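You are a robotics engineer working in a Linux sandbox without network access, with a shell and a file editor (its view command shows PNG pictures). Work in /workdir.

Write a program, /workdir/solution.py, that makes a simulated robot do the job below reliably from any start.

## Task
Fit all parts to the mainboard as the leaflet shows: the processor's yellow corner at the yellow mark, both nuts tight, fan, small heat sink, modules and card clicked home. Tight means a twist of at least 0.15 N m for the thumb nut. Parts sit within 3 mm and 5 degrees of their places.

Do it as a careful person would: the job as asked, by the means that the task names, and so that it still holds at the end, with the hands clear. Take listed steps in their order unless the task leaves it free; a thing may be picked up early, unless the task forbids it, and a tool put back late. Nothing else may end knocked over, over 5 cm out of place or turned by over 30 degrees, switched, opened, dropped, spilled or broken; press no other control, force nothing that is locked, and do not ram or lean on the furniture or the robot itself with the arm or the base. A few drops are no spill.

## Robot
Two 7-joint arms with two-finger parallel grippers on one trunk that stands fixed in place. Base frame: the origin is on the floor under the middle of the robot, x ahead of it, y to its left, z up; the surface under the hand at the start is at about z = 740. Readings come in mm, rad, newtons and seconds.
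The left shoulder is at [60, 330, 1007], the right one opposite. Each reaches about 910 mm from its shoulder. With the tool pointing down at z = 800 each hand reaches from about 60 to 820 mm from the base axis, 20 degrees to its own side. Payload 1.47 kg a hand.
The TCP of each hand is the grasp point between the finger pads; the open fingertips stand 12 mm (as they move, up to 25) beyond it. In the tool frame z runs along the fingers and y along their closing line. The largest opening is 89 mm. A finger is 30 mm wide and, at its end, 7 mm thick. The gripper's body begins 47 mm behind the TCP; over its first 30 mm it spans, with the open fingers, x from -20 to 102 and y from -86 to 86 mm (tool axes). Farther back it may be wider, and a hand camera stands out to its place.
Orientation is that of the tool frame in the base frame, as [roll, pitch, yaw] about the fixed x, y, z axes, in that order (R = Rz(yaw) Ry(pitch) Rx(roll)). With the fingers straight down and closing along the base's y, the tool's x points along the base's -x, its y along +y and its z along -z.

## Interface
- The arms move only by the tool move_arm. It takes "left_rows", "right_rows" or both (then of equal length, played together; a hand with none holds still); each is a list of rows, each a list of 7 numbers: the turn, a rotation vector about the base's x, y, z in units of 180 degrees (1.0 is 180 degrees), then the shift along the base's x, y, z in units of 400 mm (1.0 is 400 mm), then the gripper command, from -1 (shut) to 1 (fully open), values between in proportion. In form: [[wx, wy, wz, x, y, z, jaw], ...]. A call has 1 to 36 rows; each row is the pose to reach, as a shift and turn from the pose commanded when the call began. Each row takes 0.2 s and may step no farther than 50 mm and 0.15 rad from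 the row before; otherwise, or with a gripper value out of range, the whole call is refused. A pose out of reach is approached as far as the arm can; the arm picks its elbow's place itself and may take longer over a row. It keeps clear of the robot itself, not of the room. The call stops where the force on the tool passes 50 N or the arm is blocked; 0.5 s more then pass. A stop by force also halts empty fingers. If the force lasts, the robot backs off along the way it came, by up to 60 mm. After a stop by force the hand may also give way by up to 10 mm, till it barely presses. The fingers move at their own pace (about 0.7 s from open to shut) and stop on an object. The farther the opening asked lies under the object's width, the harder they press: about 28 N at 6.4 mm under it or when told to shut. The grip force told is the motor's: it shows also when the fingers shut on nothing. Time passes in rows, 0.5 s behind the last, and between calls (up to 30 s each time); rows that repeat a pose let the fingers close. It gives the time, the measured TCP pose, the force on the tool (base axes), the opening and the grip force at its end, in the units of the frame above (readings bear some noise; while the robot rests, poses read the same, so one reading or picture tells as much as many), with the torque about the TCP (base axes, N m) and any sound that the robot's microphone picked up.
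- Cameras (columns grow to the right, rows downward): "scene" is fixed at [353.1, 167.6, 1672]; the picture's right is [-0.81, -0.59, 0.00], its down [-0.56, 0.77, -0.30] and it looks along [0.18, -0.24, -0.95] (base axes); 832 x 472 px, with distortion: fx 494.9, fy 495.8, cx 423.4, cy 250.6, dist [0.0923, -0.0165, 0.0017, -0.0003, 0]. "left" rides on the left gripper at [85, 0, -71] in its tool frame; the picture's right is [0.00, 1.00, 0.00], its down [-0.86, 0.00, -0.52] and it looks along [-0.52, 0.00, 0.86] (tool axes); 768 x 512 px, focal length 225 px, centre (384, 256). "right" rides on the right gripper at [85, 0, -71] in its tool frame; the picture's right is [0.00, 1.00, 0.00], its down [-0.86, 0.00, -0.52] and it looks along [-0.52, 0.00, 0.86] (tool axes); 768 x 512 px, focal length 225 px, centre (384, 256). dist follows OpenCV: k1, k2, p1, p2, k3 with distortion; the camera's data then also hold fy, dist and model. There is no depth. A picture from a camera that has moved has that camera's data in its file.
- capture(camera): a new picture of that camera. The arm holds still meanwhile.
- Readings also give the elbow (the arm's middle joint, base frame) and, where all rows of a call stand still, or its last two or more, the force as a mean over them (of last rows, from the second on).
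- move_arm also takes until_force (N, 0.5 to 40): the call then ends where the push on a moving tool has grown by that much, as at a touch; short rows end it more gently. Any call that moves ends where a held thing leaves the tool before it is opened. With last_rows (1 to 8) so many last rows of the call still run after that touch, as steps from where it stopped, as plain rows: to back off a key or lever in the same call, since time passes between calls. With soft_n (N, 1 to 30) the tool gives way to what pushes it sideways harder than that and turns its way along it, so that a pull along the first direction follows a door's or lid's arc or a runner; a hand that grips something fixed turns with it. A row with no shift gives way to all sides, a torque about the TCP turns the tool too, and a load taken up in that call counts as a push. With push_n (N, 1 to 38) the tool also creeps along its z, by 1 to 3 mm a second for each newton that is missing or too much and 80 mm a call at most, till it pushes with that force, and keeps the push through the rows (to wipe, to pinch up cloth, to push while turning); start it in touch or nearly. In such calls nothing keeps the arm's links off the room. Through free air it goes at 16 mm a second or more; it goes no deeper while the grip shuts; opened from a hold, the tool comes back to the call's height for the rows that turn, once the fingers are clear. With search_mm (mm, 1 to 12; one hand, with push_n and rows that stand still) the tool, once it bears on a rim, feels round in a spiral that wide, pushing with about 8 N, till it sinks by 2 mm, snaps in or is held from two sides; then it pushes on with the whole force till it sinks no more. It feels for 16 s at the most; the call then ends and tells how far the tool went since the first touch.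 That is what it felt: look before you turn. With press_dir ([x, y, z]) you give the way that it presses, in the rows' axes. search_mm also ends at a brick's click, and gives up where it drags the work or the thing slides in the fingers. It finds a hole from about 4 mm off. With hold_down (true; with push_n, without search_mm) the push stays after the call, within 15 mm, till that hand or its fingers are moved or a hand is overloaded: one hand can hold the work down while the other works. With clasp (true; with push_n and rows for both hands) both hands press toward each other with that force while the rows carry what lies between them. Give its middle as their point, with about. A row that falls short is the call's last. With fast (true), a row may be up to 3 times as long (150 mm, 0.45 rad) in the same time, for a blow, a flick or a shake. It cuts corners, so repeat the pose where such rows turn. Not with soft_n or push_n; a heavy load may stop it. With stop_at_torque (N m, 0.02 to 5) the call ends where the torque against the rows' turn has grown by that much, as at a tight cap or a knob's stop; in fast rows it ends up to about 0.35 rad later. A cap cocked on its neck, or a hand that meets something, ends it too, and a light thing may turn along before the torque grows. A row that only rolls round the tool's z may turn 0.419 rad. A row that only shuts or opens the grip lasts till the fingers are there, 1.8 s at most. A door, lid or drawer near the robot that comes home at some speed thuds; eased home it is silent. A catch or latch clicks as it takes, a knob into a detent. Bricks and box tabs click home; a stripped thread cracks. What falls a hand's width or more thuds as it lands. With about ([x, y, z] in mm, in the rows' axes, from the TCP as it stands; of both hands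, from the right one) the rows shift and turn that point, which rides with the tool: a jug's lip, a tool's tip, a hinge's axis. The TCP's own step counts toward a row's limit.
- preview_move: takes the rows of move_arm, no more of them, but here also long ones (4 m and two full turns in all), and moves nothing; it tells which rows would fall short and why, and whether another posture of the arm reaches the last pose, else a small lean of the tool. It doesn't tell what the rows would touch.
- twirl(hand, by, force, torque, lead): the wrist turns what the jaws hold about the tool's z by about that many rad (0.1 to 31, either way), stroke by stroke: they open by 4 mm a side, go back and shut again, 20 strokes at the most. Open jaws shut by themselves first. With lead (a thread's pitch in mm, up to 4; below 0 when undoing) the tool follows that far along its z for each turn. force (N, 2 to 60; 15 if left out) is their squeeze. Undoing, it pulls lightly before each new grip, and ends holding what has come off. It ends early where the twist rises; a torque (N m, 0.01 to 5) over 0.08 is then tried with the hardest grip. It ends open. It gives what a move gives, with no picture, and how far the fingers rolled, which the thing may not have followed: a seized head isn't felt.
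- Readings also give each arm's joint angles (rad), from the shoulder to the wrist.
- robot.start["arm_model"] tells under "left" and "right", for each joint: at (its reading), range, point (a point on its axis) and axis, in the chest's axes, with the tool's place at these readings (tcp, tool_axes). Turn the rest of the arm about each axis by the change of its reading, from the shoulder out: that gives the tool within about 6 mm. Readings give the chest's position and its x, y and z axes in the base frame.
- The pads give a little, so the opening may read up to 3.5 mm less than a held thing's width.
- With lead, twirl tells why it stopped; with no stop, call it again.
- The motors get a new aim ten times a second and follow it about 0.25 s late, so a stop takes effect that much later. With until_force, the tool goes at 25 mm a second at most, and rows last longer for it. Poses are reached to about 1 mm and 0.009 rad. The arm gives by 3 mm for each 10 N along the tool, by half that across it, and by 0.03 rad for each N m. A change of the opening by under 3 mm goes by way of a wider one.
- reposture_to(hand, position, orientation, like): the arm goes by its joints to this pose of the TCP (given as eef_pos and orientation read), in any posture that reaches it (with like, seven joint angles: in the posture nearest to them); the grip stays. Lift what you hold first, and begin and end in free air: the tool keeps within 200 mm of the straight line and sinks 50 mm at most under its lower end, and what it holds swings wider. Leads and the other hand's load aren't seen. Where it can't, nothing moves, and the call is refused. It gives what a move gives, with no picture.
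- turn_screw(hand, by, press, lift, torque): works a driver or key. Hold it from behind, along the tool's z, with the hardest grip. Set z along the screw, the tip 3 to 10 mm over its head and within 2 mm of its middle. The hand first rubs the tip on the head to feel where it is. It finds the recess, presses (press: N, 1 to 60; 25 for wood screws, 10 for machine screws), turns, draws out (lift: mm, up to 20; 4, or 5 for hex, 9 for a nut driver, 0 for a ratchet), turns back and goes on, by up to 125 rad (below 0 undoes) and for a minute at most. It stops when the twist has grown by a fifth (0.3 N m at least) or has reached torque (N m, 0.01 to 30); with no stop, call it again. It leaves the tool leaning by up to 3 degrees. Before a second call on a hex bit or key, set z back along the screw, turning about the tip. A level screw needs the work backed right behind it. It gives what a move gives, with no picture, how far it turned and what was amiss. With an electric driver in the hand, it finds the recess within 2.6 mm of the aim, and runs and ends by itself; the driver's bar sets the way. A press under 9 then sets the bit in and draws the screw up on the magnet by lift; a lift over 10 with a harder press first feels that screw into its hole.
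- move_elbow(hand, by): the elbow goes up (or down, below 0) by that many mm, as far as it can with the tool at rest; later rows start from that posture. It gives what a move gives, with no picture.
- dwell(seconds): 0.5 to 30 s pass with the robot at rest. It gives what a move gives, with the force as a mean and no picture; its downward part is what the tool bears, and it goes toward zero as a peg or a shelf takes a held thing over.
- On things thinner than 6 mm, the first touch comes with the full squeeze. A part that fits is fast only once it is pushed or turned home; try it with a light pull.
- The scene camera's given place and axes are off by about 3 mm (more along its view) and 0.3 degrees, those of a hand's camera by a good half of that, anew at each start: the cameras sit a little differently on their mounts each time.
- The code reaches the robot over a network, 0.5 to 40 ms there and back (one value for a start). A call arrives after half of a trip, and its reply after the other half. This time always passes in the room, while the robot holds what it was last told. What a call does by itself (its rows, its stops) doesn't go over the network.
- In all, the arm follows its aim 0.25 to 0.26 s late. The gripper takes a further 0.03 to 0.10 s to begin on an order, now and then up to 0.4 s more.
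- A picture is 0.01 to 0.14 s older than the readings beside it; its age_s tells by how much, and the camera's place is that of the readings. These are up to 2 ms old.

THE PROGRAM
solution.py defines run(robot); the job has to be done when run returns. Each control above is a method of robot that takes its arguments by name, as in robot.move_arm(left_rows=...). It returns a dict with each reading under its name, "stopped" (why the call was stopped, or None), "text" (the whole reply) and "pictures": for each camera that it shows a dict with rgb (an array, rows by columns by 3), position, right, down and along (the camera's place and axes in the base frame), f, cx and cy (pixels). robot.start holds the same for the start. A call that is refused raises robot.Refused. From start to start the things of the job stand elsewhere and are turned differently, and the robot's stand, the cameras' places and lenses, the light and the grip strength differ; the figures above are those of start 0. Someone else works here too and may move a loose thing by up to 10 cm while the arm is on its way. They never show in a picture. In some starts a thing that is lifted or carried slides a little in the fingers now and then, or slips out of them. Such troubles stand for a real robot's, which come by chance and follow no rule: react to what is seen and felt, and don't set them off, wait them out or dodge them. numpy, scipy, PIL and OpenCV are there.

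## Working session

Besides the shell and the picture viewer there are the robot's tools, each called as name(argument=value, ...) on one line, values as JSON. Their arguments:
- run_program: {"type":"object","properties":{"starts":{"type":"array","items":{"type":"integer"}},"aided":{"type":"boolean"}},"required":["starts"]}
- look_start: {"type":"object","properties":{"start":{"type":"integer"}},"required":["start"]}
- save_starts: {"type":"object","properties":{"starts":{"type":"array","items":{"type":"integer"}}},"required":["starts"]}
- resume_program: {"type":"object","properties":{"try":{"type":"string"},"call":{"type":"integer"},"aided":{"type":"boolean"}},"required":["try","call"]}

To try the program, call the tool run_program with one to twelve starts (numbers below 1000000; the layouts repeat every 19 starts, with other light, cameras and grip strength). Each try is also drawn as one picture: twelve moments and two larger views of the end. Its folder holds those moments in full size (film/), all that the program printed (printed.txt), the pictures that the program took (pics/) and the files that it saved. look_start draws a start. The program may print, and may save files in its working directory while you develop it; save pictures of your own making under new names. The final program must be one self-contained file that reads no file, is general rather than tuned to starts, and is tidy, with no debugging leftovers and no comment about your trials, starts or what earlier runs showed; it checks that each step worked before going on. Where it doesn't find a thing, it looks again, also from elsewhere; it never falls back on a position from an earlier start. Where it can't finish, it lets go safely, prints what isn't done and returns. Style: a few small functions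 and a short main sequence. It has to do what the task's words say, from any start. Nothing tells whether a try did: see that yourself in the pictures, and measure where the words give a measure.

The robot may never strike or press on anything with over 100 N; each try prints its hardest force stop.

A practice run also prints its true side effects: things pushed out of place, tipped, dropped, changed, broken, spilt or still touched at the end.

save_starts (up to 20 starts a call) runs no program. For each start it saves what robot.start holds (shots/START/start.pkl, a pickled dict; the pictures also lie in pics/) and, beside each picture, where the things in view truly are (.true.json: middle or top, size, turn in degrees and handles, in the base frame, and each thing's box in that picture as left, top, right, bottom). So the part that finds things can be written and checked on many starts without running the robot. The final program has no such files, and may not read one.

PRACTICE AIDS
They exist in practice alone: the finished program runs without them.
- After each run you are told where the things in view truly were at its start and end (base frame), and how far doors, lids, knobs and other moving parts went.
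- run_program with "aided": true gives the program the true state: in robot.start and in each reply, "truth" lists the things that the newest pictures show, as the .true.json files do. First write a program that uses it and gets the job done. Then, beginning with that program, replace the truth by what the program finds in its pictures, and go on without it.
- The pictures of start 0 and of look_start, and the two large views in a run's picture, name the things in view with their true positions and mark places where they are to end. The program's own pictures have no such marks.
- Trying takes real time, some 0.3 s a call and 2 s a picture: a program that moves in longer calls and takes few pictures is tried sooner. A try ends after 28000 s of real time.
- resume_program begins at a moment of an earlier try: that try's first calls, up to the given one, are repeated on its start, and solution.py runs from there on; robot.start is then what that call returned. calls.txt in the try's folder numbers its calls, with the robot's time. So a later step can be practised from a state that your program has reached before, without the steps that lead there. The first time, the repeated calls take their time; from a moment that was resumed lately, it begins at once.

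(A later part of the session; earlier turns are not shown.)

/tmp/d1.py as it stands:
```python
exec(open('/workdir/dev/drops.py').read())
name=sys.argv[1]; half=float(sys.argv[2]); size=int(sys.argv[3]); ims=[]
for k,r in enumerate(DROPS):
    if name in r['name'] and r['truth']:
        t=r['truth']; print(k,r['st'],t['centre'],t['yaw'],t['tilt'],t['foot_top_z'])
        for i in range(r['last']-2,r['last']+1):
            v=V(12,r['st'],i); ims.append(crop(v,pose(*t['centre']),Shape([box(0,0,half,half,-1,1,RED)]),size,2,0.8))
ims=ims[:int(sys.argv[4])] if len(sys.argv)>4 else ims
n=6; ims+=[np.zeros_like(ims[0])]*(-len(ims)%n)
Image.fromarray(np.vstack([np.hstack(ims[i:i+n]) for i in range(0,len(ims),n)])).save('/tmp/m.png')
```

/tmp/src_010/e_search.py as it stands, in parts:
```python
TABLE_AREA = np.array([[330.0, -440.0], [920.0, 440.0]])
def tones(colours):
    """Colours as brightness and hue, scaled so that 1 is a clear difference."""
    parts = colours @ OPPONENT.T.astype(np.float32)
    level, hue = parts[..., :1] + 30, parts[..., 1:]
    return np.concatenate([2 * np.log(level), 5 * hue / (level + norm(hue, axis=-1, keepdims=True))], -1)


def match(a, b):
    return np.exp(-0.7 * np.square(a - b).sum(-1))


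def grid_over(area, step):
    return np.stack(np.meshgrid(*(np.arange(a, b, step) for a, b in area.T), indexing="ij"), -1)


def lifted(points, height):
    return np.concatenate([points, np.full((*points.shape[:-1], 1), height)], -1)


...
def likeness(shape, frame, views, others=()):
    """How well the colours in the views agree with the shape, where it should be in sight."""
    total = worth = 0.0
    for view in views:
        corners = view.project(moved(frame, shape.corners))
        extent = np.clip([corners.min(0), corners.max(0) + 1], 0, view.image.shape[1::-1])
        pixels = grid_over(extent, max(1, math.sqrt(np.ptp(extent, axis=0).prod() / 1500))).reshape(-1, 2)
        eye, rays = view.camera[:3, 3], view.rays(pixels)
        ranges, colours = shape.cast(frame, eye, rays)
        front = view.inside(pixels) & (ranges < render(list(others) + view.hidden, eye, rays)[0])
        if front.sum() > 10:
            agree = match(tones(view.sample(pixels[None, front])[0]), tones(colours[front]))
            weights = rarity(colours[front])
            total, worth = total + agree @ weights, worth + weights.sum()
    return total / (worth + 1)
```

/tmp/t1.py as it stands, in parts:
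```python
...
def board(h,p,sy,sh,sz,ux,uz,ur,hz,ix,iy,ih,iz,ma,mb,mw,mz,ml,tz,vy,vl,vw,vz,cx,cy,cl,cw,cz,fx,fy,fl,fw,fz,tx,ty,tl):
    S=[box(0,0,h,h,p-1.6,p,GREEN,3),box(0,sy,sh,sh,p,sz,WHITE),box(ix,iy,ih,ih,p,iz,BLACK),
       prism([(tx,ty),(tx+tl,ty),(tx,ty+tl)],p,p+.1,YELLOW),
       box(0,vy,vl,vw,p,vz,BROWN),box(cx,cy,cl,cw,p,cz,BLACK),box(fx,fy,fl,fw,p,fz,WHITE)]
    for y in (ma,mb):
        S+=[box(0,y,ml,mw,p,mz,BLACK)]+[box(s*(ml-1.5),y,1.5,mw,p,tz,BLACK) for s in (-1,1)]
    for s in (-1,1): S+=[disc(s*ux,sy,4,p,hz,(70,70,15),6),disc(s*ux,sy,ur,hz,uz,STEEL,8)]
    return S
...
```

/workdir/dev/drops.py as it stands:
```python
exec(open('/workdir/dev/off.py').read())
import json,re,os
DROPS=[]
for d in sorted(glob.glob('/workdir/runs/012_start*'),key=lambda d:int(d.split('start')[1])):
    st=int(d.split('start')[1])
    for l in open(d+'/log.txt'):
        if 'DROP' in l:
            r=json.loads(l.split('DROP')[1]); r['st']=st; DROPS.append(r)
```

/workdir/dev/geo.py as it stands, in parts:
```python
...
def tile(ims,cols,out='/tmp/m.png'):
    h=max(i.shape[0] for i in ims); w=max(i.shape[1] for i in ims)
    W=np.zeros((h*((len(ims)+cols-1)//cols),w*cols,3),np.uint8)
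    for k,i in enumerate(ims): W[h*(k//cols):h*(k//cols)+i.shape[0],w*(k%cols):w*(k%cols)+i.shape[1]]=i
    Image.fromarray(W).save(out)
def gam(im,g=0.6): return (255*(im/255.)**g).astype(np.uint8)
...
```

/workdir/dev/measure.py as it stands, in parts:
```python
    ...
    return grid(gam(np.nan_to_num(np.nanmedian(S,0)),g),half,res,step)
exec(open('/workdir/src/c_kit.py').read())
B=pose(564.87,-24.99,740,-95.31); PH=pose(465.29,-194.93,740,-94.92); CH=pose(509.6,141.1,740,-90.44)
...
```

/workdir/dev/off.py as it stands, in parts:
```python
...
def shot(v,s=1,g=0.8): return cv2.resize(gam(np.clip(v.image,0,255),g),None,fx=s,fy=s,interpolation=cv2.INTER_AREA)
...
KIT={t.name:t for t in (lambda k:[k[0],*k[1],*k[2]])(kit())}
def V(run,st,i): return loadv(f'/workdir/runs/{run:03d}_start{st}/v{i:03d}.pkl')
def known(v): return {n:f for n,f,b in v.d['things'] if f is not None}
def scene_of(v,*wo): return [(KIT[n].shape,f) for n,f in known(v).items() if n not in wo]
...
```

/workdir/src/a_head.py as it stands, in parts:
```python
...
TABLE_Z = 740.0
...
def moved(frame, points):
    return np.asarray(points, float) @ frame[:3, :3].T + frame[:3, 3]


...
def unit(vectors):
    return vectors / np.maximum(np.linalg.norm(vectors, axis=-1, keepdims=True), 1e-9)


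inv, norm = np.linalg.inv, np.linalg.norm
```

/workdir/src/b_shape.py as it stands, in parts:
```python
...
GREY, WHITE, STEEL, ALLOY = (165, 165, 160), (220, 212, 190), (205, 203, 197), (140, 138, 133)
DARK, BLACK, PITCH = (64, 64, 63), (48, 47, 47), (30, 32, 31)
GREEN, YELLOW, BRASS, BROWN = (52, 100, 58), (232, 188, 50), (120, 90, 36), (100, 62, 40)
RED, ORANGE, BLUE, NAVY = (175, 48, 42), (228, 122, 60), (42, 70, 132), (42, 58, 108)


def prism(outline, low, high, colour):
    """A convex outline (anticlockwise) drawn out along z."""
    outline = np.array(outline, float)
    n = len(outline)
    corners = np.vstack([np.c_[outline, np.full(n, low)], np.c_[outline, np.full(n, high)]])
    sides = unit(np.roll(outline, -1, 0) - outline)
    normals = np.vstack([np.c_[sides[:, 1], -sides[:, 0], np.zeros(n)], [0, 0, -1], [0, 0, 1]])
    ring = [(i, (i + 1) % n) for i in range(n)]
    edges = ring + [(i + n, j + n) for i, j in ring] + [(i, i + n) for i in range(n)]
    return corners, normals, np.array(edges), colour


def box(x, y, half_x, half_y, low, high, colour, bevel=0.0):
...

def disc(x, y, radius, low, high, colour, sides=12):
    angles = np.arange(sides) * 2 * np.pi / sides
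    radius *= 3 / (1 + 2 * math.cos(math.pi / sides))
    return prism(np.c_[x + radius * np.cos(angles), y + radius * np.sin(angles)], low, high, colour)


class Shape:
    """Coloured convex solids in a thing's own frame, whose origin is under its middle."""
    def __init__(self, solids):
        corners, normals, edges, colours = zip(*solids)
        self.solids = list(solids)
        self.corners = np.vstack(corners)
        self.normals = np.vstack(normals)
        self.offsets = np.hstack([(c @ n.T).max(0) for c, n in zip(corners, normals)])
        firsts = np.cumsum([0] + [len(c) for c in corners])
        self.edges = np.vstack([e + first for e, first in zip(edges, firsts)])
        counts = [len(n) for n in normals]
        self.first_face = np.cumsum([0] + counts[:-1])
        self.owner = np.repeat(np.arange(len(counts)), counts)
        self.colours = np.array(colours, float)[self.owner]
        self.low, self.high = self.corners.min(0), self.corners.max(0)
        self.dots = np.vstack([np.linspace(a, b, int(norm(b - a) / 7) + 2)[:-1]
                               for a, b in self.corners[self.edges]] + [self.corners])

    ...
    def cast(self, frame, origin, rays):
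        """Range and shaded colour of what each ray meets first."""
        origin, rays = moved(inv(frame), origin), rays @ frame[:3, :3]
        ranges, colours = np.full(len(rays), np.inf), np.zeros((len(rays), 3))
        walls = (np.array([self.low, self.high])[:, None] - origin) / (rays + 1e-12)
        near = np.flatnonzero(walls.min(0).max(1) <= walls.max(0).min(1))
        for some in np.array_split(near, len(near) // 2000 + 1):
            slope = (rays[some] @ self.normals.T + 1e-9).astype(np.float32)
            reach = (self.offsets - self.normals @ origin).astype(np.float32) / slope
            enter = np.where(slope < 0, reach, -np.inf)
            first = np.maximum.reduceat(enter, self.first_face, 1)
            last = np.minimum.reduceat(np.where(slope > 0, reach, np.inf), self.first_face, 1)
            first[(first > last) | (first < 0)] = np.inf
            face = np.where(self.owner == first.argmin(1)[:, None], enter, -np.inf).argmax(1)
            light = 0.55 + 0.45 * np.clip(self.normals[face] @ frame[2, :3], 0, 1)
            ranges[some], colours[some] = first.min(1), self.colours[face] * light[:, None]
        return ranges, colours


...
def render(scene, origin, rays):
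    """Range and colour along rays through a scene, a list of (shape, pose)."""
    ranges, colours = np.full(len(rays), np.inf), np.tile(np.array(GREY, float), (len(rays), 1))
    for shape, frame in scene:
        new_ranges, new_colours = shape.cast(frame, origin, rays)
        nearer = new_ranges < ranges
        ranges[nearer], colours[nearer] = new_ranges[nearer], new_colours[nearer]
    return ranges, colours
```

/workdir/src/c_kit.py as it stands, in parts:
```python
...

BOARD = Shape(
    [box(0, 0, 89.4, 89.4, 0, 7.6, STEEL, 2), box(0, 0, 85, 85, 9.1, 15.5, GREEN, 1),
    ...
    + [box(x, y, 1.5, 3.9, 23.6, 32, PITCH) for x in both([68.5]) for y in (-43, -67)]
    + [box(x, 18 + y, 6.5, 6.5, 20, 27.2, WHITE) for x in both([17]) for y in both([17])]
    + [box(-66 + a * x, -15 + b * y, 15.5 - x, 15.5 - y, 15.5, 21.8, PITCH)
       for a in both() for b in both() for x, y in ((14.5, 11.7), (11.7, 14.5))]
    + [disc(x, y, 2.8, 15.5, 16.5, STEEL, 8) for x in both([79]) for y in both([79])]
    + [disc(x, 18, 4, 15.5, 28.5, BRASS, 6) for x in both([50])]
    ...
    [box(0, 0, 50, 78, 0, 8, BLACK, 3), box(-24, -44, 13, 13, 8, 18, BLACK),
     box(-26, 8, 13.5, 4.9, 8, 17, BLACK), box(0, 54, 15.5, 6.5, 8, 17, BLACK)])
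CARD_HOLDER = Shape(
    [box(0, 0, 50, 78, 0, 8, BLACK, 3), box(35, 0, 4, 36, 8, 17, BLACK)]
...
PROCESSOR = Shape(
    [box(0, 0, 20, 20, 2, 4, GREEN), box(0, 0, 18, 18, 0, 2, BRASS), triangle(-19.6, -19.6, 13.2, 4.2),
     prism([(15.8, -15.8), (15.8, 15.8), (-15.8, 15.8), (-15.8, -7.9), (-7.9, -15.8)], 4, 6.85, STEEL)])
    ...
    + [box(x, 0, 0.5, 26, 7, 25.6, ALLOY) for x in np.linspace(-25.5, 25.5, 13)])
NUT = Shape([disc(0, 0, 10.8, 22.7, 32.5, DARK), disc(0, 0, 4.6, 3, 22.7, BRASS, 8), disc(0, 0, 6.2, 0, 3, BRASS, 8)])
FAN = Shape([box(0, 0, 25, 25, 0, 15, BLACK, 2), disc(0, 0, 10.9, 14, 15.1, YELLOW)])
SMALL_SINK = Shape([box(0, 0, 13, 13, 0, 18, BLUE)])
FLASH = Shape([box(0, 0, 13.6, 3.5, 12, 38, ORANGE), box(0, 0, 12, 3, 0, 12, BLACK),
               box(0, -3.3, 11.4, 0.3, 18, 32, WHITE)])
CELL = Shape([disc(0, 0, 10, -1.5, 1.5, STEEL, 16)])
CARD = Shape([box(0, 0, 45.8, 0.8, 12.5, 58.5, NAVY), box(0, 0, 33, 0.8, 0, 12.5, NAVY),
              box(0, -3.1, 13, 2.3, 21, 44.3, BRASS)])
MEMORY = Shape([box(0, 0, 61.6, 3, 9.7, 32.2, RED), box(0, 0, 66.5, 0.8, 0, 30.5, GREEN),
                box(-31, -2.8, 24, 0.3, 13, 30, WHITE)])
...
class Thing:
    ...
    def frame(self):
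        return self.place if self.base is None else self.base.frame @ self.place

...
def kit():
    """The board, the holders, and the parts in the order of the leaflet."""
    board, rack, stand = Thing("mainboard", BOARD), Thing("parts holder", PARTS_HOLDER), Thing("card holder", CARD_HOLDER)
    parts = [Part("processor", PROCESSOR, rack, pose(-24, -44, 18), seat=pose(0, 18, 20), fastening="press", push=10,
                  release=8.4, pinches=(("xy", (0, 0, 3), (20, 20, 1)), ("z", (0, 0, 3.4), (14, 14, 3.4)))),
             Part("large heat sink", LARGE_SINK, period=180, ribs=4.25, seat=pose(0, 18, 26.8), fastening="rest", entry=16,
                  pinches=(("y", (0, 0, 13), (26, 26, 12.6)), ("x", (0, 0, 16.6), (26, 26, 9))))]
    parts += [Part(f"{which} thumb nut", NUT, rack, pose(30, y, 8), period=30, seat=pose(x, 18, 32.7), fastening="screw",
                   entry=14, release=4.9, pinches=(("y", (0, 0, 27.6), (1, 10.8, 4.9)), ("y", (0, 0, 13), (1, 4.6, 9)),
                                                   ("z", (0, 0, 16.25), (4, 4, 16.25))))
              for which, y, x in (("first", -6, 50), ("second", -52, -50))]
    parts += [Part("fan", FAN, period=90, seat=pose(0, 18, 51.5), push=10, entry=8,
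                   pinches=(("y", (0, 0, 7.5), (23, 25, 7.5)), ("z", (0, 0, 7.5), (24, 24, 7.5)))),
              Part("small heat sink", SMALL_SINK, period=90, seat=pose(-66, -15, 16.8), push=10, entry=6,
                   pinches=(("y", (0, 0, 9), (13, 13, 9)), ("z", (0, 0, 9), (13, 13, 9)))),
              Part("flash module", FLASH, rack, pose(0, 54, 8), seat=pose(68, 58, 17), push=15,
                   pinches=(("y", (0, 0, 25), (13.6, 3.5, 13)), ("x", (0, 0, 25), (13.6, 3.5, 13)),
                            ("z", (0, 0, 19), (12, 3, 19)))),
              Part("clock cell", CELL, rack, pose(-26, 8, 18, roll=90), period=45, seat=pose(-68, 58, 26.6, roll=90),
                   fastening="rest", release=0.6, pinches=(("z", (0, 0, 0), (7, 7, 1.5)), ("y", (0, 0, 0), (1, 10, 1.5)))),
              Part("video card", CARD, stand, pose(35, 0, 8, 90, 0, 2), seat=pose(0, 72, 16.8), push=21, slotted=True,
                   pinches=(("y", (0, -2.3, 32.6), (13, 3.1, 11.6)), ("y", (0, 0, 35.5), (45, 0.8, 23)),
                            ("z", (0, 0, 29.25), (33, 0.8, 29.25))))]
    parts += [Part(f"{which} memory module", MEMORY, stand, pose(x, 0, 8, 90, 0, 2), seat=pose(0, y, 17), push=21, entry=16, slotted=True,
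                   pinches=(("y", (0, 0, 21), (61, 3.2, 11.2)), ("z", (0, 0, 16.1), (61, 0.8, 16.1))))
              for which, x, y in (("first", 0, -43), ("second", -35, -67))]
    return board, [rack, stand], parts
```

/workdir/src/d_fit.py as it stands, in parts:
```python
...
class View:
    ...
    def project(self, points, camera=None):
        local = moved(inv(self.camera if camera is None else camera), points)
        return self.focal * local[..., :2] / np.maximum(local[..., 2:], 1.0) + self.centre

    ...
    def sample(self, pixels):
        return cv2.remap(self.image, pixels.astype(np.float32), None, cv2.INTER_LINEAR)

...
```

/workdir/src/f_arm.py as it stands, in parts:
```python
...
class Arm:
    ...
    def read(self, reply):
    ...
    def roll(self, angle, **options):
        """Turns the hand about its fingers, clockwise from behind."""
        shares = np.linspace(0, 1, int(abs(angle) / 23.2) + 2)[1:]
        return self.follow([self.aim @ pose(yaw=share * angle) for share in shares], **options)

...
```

View /tmp/m2.png

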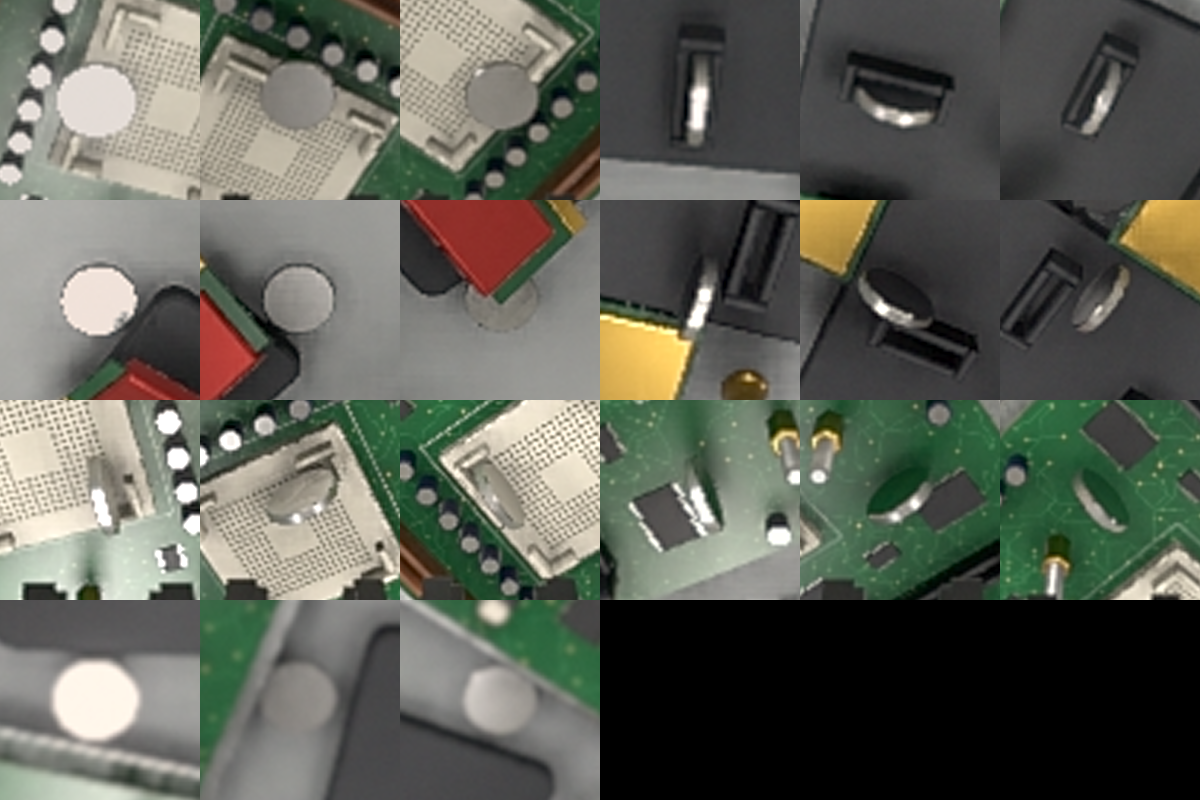

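View /tmp/m.png

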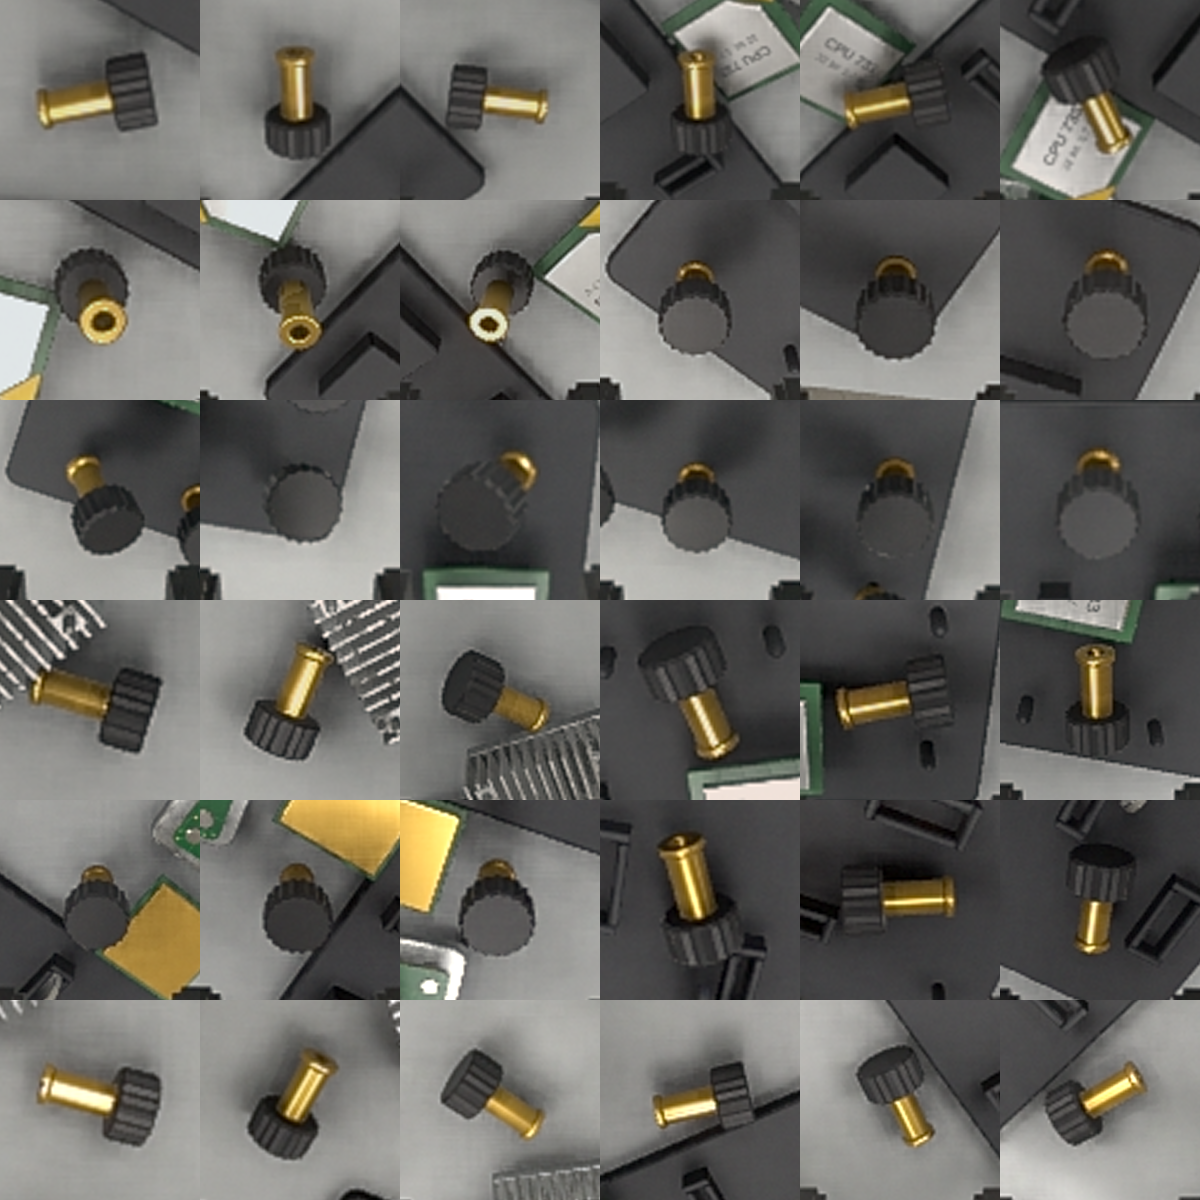

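```bash
cd /workdir; cat > /tmp/d2.py <<'EOF'
exec(open('/workdir/dev/off.py').read())
ims=[]
for i,h in ((8,15.5),(9,24)):
    v=V(13,104,i); B=known(V(13,104,12))['mainboard']
    g=grid_over(np.array([[-95,-95],[95,95.]]),0.25); P=moved(B,lifted(g,h)); im=v.sample(v.project(P))
    im=np.ascontiguousarray(gam(np.clip(im,0,255),0.7).transpose(1,0,2)[::-1])
    for k in range(-80,81,20):
        p=int((k+95)*4); cv2.putText(im,str(k),(p-10,755),0,0.4,(255,0,255)); cv2.putText(im,str(k),(0,760-p+4),0,0.4,(255,0,255))
        for j in range(-80,81,20): cv2.circle(im,(p,760-int((j+95)*4)),1,(255,0,255),-1)
    ims.append(im); print(moved(inv(B),v.camera[:3,3]))
Image.fromarray(np.hstack(ims)).save('/tmp/m.png')
EOF
python3 /tmp/d2.py
```

```text
[ 73.23  45.36 203.67]
[-48.27  71.37 200.7 ]
```

View /tmp/m.png

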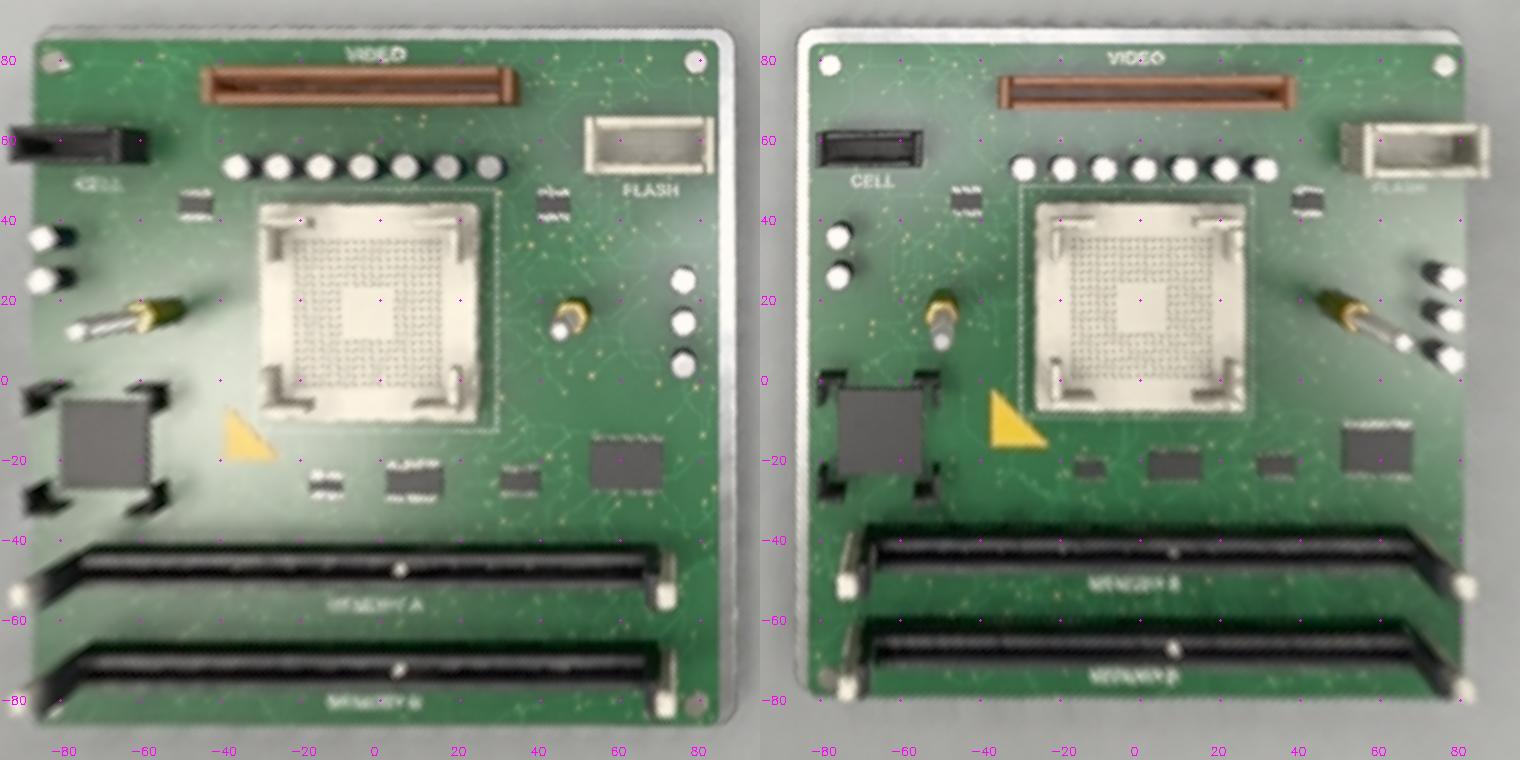

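```bash
cd /workdir; rm -rf /tmp/src_013; cp -r src /tmp/src_013; python3 /tmp/d1.py processor 30 200 24; cp /tmp/m.png /tmp/m1.png;  python3 /tmp/d1.py flash 28 200 18;  cp /tmp/m.png /tmp/m2.png; python3 /tmp/d1.py card 55 200 18; cp /tmp/m.png /tmp/m3.png;  python3 /tmp/d1.py memory 70 200 18; python3 -c "
from PIL import Image; import numpy as np
a=[np.array(Image.open(f'/tmp/{n}.png')) for n in ('m1','m2','m3','m')]
Image.fromarray(np.vstack(a[:2])).save('/tmp/m1.png'); Image.fromarray(np.vstack(a[2:])).save('/tmp/m2.png')" >/dev/null
```

```text
4 1 [476.0, -138.0, 750.0] -109.0 16 [739.0, 760.0]
12 3 [540.0, -174.0, 748.0] -100.0 13 [740.0, 756.0]
27 5 [485.0, -181.0, 761.0] -89.0 0 [758.0, 765.0]
37 6 [501.0, -137.0, 746.0] -76.0 10 [740.0, 753.0]
43 7 [529.0, -157.0, 746.0] 83.0 172 [739.0, 752.0]
58 9 [629.0, -49.0, 767.0] -45.0 177 [762.0, 772.0]
69 10 [502.0, -92.0, 761.0] -85.0 0 [758.0, 765.0]
75 12 [557.0, -61.0, 761.0] -87.0 8 [755.0, 767.0]
9 1 [571.0, -136.0, 743.0] -111.0 90 [740.0, 747.0]
16 3 [615.0, -227.0, 759.0] -104.0 0 [740.0, 778.0]
26 5 [579.0, -79.0, 771.0] 34.0 95 [755.0, 787.0]
35 6 [506.0, -219.0, 757.0] -80.0 108 [748.0, 766.0]
41 7 [650.0, -153.0, 743.0] 35.0 90 [740.0, 747.0]
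57 9 [678.0, -213.0, 748.0] -158.0 103 [740.0, 755.0]
68 10 [658.0, -54.0, 743.0] -91.0 90 [740.0, 747.0]
70 12 [584.0, -146.0, 759.0] -82.0 0 [740.0, 778.0]
6 1 [526.0, 98.0, 757.0] 5.0 58 [740.0, 775.0]
30 5 [491.0, 76.0, 760.0] -3.0 63 [744.0, 776.0]
46 7 [636.0, 121.0, 764.0] 37.0 122 [740.0, 788.0]
53 9 [725.0, 61.0, 756.0] -80.0 118 [740.0, 773.0]
79 12 [522.0, 108.0, 777.0] -2.0 3 [748.0, 806.0]
1 1 [512.0, 118.0, 763.0] 5.0 149 [748.0, 779.0]
8 1 [512.0, 32.0, 769.0] -80.0 117 [758.0, 781.0]
11 3 [511.0, 44.0, 749.0] -6.0 109 [740.0, 758.0]
17 3 [442.0, -38.0, 743.0] -27.0 90 [740.0, 746.0]
20 5 [536.0, 212.0, 743.0] -5.0 90 [740.0, 746.0]
28 5 [478.0, 30.0, 759.0] -72.0 109 [739.0, 779.0]
32 6 [501.0, 129.0, 764.0] -8.0 13 [747.0, 780.0]
34 6 [482.0, -27.0, 755.0] -33.0 82 [738.0, 773.0]
42 7 [539.0, 158.0, 758.0] -9.0 85 [753.0, 762.0]
49 7 [535.0, 124.0, 757.0] -14.0 56 [746.0, 769.0]
54 9 [614.0, 249.0, 764.0] -1.0 2 [748.0, 780.0]
55 9 [614.0, 213.0, 764.0] -1.0 4 [748.0, 780.0]
65 10 [611.0, 286.0, 764.0] -8.0 1 [748.0, 780.0]
66 10 [570.0, 193.0, 753.0] -34.0 91 [747.0, 759.0]
71 12 [462.0, 15.0, 746.0] -88.0 101 [740.0, 753.0]
78 12 [507.0, 32.0, 766.0] 4.0 90 [763.0, 769.0]
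```

View /tmp/m1.png

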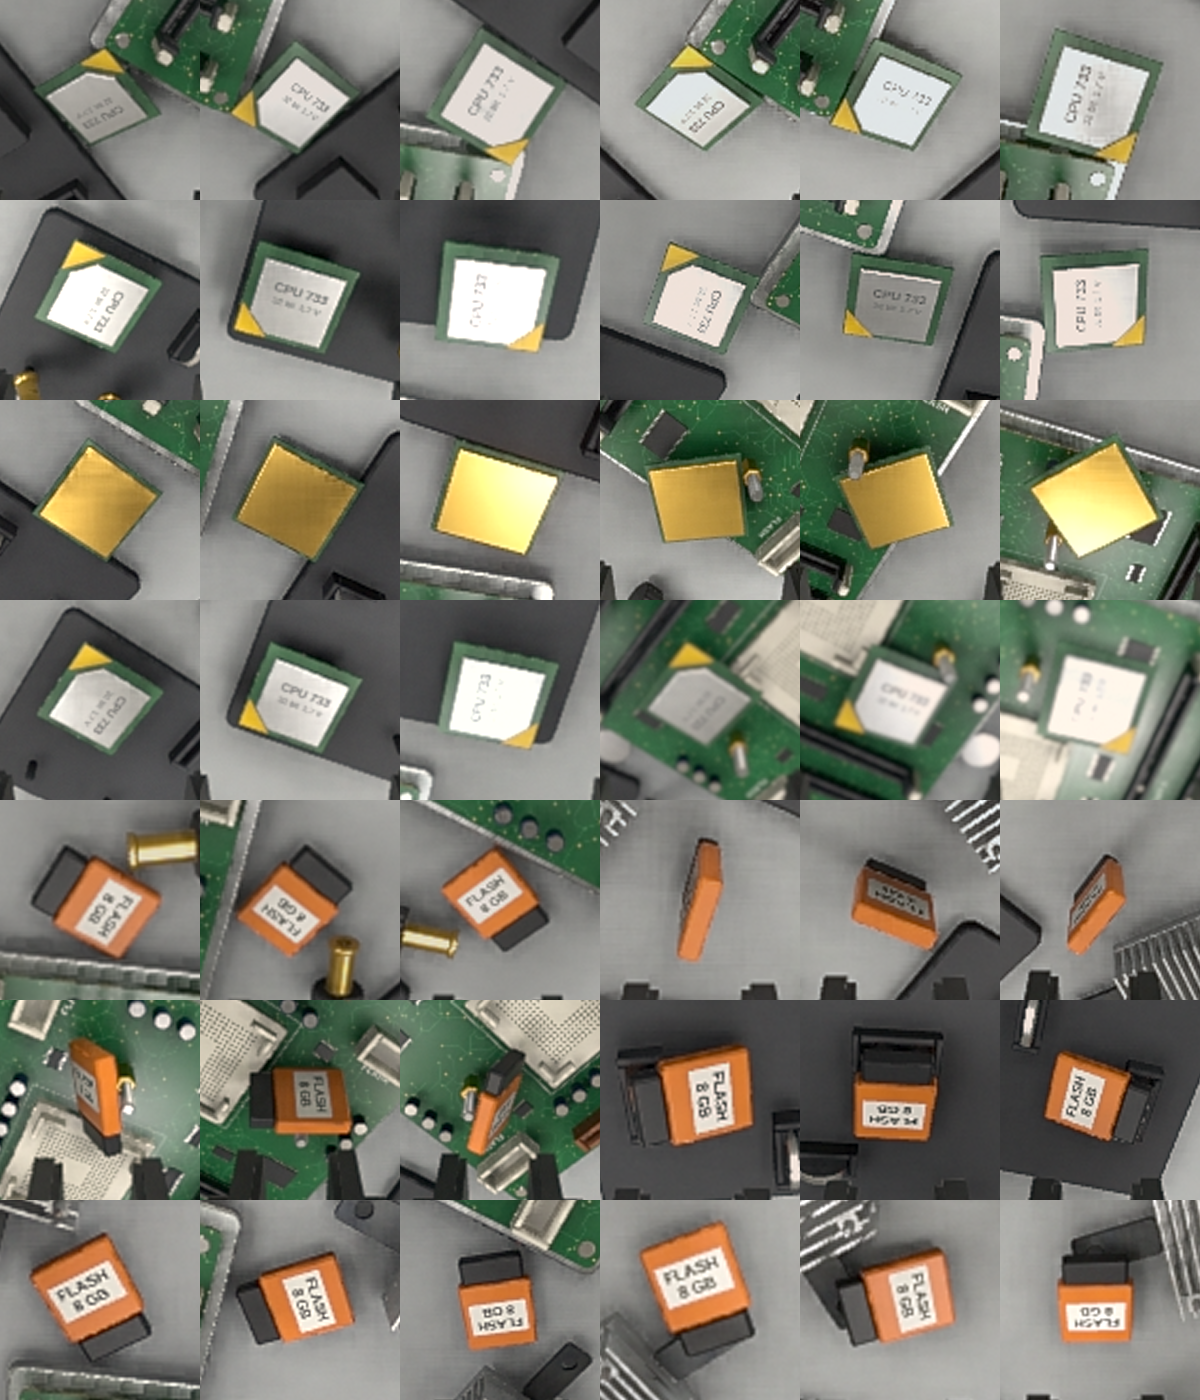

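View /tmp/m2.png

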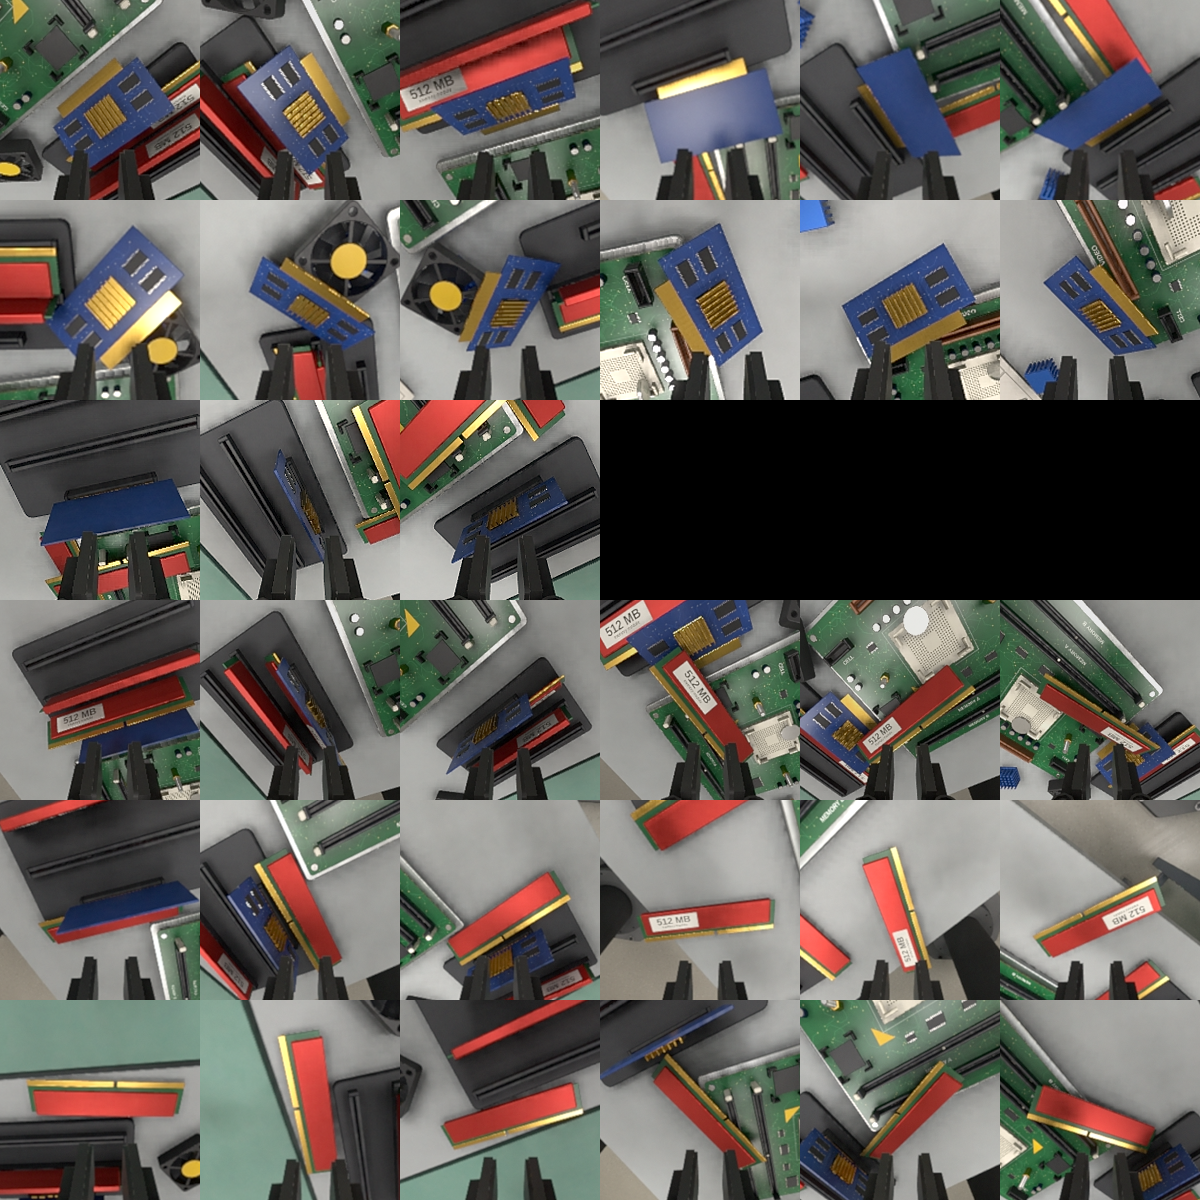

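```bash
cd /workdir; python3 - <<'EOF'
p='src/b_shape.py'; s=open(p).read()
s=s.replace('''def prism(outline, low, high, colour):
    """A convex outline (anticlockwise) drawn out along z."""''','''def prism(outline, low, high, colour, top=None):
    """A convex outline (anticlockwise) drawn out along z."""''')
s=s.replace("return corners, normals, np.array(edges), colour","return corners, normals, np.array(edges), [colour] * (n + 1) + [top or colour]")
s=s.replace("def disc(x, y, radius, low, high, colour, sides=12):","def disc(x, y, radius, low, high, colour, sides=12, top=None):")
s=s.replace("y + radius * np.sin(angles)], low, high, colour)","y + radius * np.sin(angles)], low, high, colour, top)")
s=s.replace("self.colours = np.array(colours, float)[self.owner]","self.colours = np.vstack(colours).astype(float)")
s=s.replace('''        """Range and shaded colour of what each ray meets first."""''','''        """Range and number of the face that each ray meets first."""''')
s=s.replace("ranges, colours = np.full(len(rays), np.inf), np.zeros((len(rays), 3))\n        walls","ranges, faces = np.full(len(rays), np.inf), np.zeros(len(rays), int)\n        walls")
s=s.replace('''            face = np.where(self.owner == first.argmin(1)[:, None], enter, -np.inf).argmax(1)
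            light = 0.55 + 0.45 * np.clip(self.normals[face] @ frame[2, :3], 0, 1)
            ranges[some], colours[some] = first.min(1), self.colours[face] * light[:, None]
        return ranges, colours
''','''            ranges[some] = first.min(1)
            faces[some] = np.where(self.owner == first.argmin(1)[:, None], enter, -np.inf).argmax(1)
        return ranges, faces
''')
s=s.replace('''        new_ranges, new_colours = shape.cast(frame, origin, rays)
        nearer = new_ranges < ranges
        ranges[nearer], colours[nearer] = new_ranges[nearer], new_colours[nearer]
''','''        new_ranges, faces = shape.cast(frame, origin, rays)
        nearer = new_ranges < ranges
        shaded = shape.colours * (0.55 + 0.45 * np.clip(shape.normals @ frame[2, :3], 0, 1))[:, None]
        ranges[nearer], colours[nearer] = new_ranges[nearer], shaded[faces[nearer]]
''')
s=s.replace("GREEN, YELLOW, BRASS, BROWN = (52, 100, 58), (232, 188, 50), (120, 90, 36), (100, 62, 40)","GREEN, YELLOW, BROWN = (52, 100, 58), (232, 188, 50), (100, 62, 40)\nBRASS, GOLD = (120, 90, 36), (185, 142, 52)")
s=s.replace("RED, ORANGE, BLUE, NAVY = (175, 48, 42), (228, 122, 60), (42, 70, 132), (42, 58, 108)","RED, ORANGE = (175, 48, 42), (228, 122, 60)\nBLUE, SKY, NAVY = (42, 70, 132), (52, 88, 160), (42, 58, 108)")
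open(p,'w').write(s)
p='src/e_search.py'; s=open(p).read()
s=s.replace("ranges, colours = shape.cast(frame, eye, rays)","ranges, colours = render([(shape, frame)], eye, rays)")
open(p,'w').write(s)
p='src/c_kit.py'; s=open(p).read()
s=s.replace('''    + [box(x, 18 + y, 6.5, 6.5, 20, 27.2, WHITE) for x in both([17]) for y in both([17])]
    + [box(-66 + a * x, -15 + b * y, 15.5 - x, 15.5 - y, 15.5, 21.8, PITCH)
       for a in both() for b in both() for x, y in ((14.5, 11.7), (11.7, 14.5))]
''','''    + [box(x, y, 1.8, 2.2, 15.5, 36, WHITE) for x in both([72]) for y in (-43, -67)]
    + guides(0, 18, 23.5, 13, 2.8, 27.2, WHITE) + guides(-66, -15, 15.5, 7.6, 2, 21.8, PITCH)
    + [disc(x, y, 3.1, 15.5, 26.5, PITCH, 6, STEEL)
       for x, y in [(x, 53) for x in range(-30, 31, 10)] + [(-75.5, 26), (-75.5, 36), (76, 6), (76, 16), (76, 26)]]
''')
s=s.replace('''BOARD = Shape(''','''def guides(x, y, half, leg, wall, high, colour):
    """Four angled guides at the corners of a square on the board."""
    return [box(x + a * (half - along / 2), y + b * (half - across / 2), along / 2, across / 2, 15.5, high, colour)
            for a in both() for b in both() for along, across in ((leg, wall), (wall, leg))]


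BOARD = Shape(''')
s=s.replace("box(0, 54, 15.5, 6.5, 8, 17, BLACK)])","box(0, 54, 15.5, 6.5, 8, 17, BLACK)]\n    + [disc(30, y, 1.9, 8, 18, BLACK, 4) for y in (-6, -52)])")
s=s.replace("box(0, 0, 18, 18, 0, 2, BRASS)","box(0, 0, 18, 18, 0, 2, GOLD)")
s=s.replace("disc(0, 0, 4.6, 3, 22.7, BRASS, 8), disc(0, 0, 6.2, 0, 3, BRASS, 8)","disc(0, 0, 4.6, 3, 22.7, GOLD, 8), disc(0, 0, 6.2, 0, 3, GOLD, 8)")
s=s.replace("SMALL_SINK = Shape([box(0, 0, 13, 13, 0, 18, BLUE)])","SMALL_SINK = Shape([box(0, 0, 13, 13, 0, 3, SKY), box(0, 0, 13, 13, 3, 18, BLUE)])")
s=s.replace("box(0, -3.3, 11.4, 0.3, 18, 32, WHITE)","box(0, 0, 11.4, 3.6, 18, 32, WHITE)")
s=s.replace("box(0, 0, 33, 0.8, 0, 12.5, NAVY)","box(0, 0, 33, 0.8, 0, 12.5, GOLD)")
s=s.replace("box(0, 0, 66.5, 0.8, 0, 30.5, GREEN),","box(0, 0, 66.5, 0.8, 6, 30.5, GREEN), box(0, 0, 66.5, 0.8, 0, 6, GOLD),")
open(p,'w').write(s)
EOF
cat > src/e_tumble.py <<'EOF'


# ---------------------------------------------------------------- finding what has fallen

TURNS = Rotation.create_group("O").as_matrix()
GRAIN = {BLUE: 1, SKY: 0}   # colours that are told apart by how grainy they are


@functools.cache
def skin(shape):
    """Points spread over the outside of a shape, about its middle; and their faces."""
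    dice, points, faces = np.random.default_rng(0), [], []
    for eye in 1e3 * unit(dice.normal(size=(200, 3))):
        rays = unit(shape.middle + dice.uniform(-0.5, 0.5, (400, 3)) * np.ptp(shape.corners) - eye)
        ranges, face = shape.cast(np.eye(4), eye, rays)
        hit = np.isfinite(ranges)
        points, faces = points + [eye + rays[hit] * ranges[hit, None]], faces + [face[hit]]
    order = dice.permutation(sum(map(len, faces)))
    return (np.vstack(points) - shape.middle)[order].astype(np.float32), np.hstack(faces)[order]


class Witness:
    """For each pixel of a view: how much better each colour of a shape explains it than the known scene does."""

    def __init__(self, view, scene, shape):
        self.view, self.shape = view, shape
        palette, self.kinds = np.unique(shape.colours, axis=0, return_inverse=True)
        height, width = view.image.shape[:2]
        eye, rays = view.camera[:3, 3], view.rays(np.mgrid[:height, :width][::-1].reshape(2, -1).T)
        ranges, colours = render(scene + view.hidden, eye, rays)
        self.spots = eye + rays * np.minimum(ranges, (TABLE_Z - eye[2]) / np.minimum(rays[:, 2], -0.01))[:, None]
        self.ranges = np.minimum(ranges, 1e4).reshape(height, width).astype(np.float32)
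        seen, known = tones(view.image), tones(colours.reshape(height, width, 3).astype(np.float32))
        trust = match(seen, known)[..., None] ** 2
        light = cv2.blur(trust * (seen - known), (61, 61)) / (cv2.blur(trust, (61, 61))[..., None] + 0.05)
        errors = np.min([np.square(seen - light - np.roll(known, shift, (0, 1))).sum(-1)
                         for shift in itertools.product((-2, 0, 2), repeat=2)], 0)
        usual = 2 * np.exp(-12 * errors) + 0.6 * np.exp(-0.7 * errors) + 0.05
        grain = cv2.blur(abs(cv2.Laplacian(cv2.GaussianBlur(seen[..., 0], (0, 0), 0.8), -1)), (3, 3))
        grain = 1 - np.exp(-np.square(grain / 0.05))
        self.fields = np.array([
            np.log((match(seen, tones(0.85 * colour)) * (1 - 0.7 * abs(grain - GRAIN.get(tuple(colour), grain))) + 0.05) / usual)
            for colour in palette], np.float32)
        self.fields[:, cv2.dilate((colours[:, 1] == 0).reshape(height, width).astype(np.uint8), np.ones((7, 7))) > 0] = 0
        self.fields[:, [0, -1]] = self.fields[:, :, [0, -1]] = 0

    def odd_spots(self, count, dice):
        """Places on the scene where the view shows the shape's colours but should not."""
        odds = cv2.blur(np.maximum(self.fields.max(0), 0), (9, 9)).ravel().astype(float) ** 2
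        odds *= ((self.spots[:, :2] > TABLE_AREA[0]) & (self.spots[:, :2] < TABLE_AREA[1])).all(1)
        return self.spots[dice.choice(len(odds), count, p=(odds + 1e-9) / (odds + 1e-9).sum())]

    def support(self, turns, middles, detail):
        """How strongly the view speaks for each of many poses of the shape."""
        points, faces = (values[:detail] for values in skin(self.shape))
        camera, normals = self.view.camera, self.shape.normals[faces].astype(np.float32)
        turns = (camera[:3, :3].T @ turns).astype(np.float32)
        local = turns @ points.T + moved(inv(camera), middles)[..., None].astype(np.float32)
        ranges = norm(local, axis=1)
        facing = np.maximum(-(turns @ normals.T * local).sum(1) / ranges, 0)
        column, row = (np.clip(self.view.focal * local[:, k] / np.maximum(local[:, 2], 1) + self.view.centre[k] + 0.5,
                               0, self.ranges.shape[1 - k] - 1).astype(int) for k in (0, 1))
        return (self.fields[self.kinds[faces], row, column] * facing * (ranges < self.ranges[row, column] + 2)).mean(1)


def tumbled(shape, witnesses, spots, count):
    """The likeliest poses of a shape that may lie any way up near some of the spots, with their merits."""
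    dice, corners = np.random.default_rng(len(witnesses)), shape.corners - shape.middle

    def merits(turns, middles, detail=250):
        middles[:, 2] = np.maximum(middles[:, 2], TABLE_Z - (turns[:, 2] @ corners.T).min(1))
        return sum(witness.support(turns, middles, detail) for witness in witnesses) / len(witnesses)

    def turned(number, spread):
        return Rotation.from_rotvec(dice.normal(size=(number, 3)) * spread, degrees=True).as_matrix()

    def best_apart(turns, middles, scores, number):
        chosen = []
        while len(chosen) < number and scores.max() > -np.inf:
            chosen.append(scores.argmax())
            offsets = norm((turns - turns[chosen[-1]]) @ corners.T + (middles - middles[chosen[-1]])[..., None], axis=1)
            scores = np.where(offsets.max(1) < 8, -np.inf, scores)
        return turns[chosen], middles[chosen]

    turns = turned(len(spots), (0, 0, 1e3)) @ turned(len(spots), dice.choice([1, 20], (len(spots), 1))) @ dice.choice(TURNS, len(spots))
    middles = spots - turns @ corners.T[:, 0] * 0 - (turns @ skin(shape)[0][dice.integers(0, 999, len(spots)), :, None])[..., 0]
    middles[:, 2] = spots[:, 2] - (turns[:, 2] @ corners.T).min(1)
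    scores = merits(turns, middles, 80)
    for number, detail, spreads in ((60, 120, (8, 6, 5, 4, 3, 3)), (20, 300, (4, 3, 2, 2, 1.5, 1.5)), (8, 900, (2, 1.5, 1, 1, 0.7, 0.5, 0.3))):
        turns, middles = best_apart(turns, middles, scores, number)
        for spread in spreads:
            size = (len(turns), 40)
            steps = spread * dice.uniform(0, 1, (size[0] * size[1], 1)) ** 0.7 * (np.arange(size[0] * size[1]) % size[1] > 0)[:, None]
            new_turns = turns.repeat(size[1], 0) @ turned(len(steps), steps * 57 / np.hypot(np.roll(shape.high - shape.low, 1), np.roll(shape.high - shape.low, 2)) * 2)
            new_turns[1::size[1]] = turns @ dice.choice(TURNS, len(turns))
            new_middles = middles.repeat(size[1], 0) + steps * dice.normal(size=(len(steps), 3))
            new_scores = merits(new_turns, new_middles, detail)
            best = new_scores.reshape(size).argmax(1) + size[1] * np.arange(size[0])
            turns, middles, scores = new_turns[best], new_middles[best], new_scores[best]
        turns, middles = (turns[scores.argmax()] @ TURNS, middles[[scores.argmax()] * 24]) if 0 else (turns, middles)
    turns, middles = best_apart(turns, middles, scores, count)
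    frames = np.tile(np.eye(4), (len(turns), 1, 1))
    frames[:, :3, :3], frames[:, :3, 3] = turns, middles - turns @ shape.middle
    return list(zip(frames, merits(turns, middles, 3000)))
EOF
python3 - <<'EOF'
p='/workdir/src/b_shape.py'; s=open(p).read()
s=s.replace("        self.dots = np.vstack(","        self.middle = (self.low + self.high) / 2\n        self.dots = np.vstack(")
open(p,'w').write(s)
EOF
cat > /tmp/d3.py <<'EOF'
exec(open('/workdir/dev/drops.py').read())
def show(w,frame,size=200):
    v=w.view; c=moved(frame,w.shape.middle); r=np.ptp(w.shape.corners)*0.7+15
    px=v.project(c+np.array([[r,r,0],[-r,-r,0],[r,-r,0],[-r,r,0]])); lo=px.min(0); s=size/max(px.max(0)-lo); M=np.array([[s,0,-lo[0]*s],[0,s,-lo[1]*s]])
    im=gam(np.clip(cv2.warpAffine(v.image,M,(size,size),flags=cv2.INTER_CUBIC),0,255),0.8)
    f=w.fields.max(0); fi=np.clip(np.dstack([f*80,f*80,-f*80]),0,255).astype(np.uint8)
    return im, cv2.warpAffine(fi,M,(size,size))
for k in map(int,sys.argv[1:]):
    r=DROPS[k]; part=KIT[r['name']]; vs=[V(12,r['st'],i) for i in range(r['first'],r['last']+1)]
    t=time.time(); w=Witness(vs[1],scene_of(vs[1],part.name),part.shape); print(time.time()-t)
    f=w.fields.max(0); fi=np.clip(np.dstack([f*80,f*80,-f*80]),0,255).astype(np.uint8)
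    ims=globals().setdefault('ims',[]); ims.append(np.hstack([shot(vs[1]),fi]))
Image.fromarray(np.vstack(ims)).save('/tmp/m.png')
EOF
export OMP_NUM_THREADS=1; python3 /tmp/d3.py 72 10 4
```

```text
3.14473295211792
2.6358747482299805
3.0813355445861816
```

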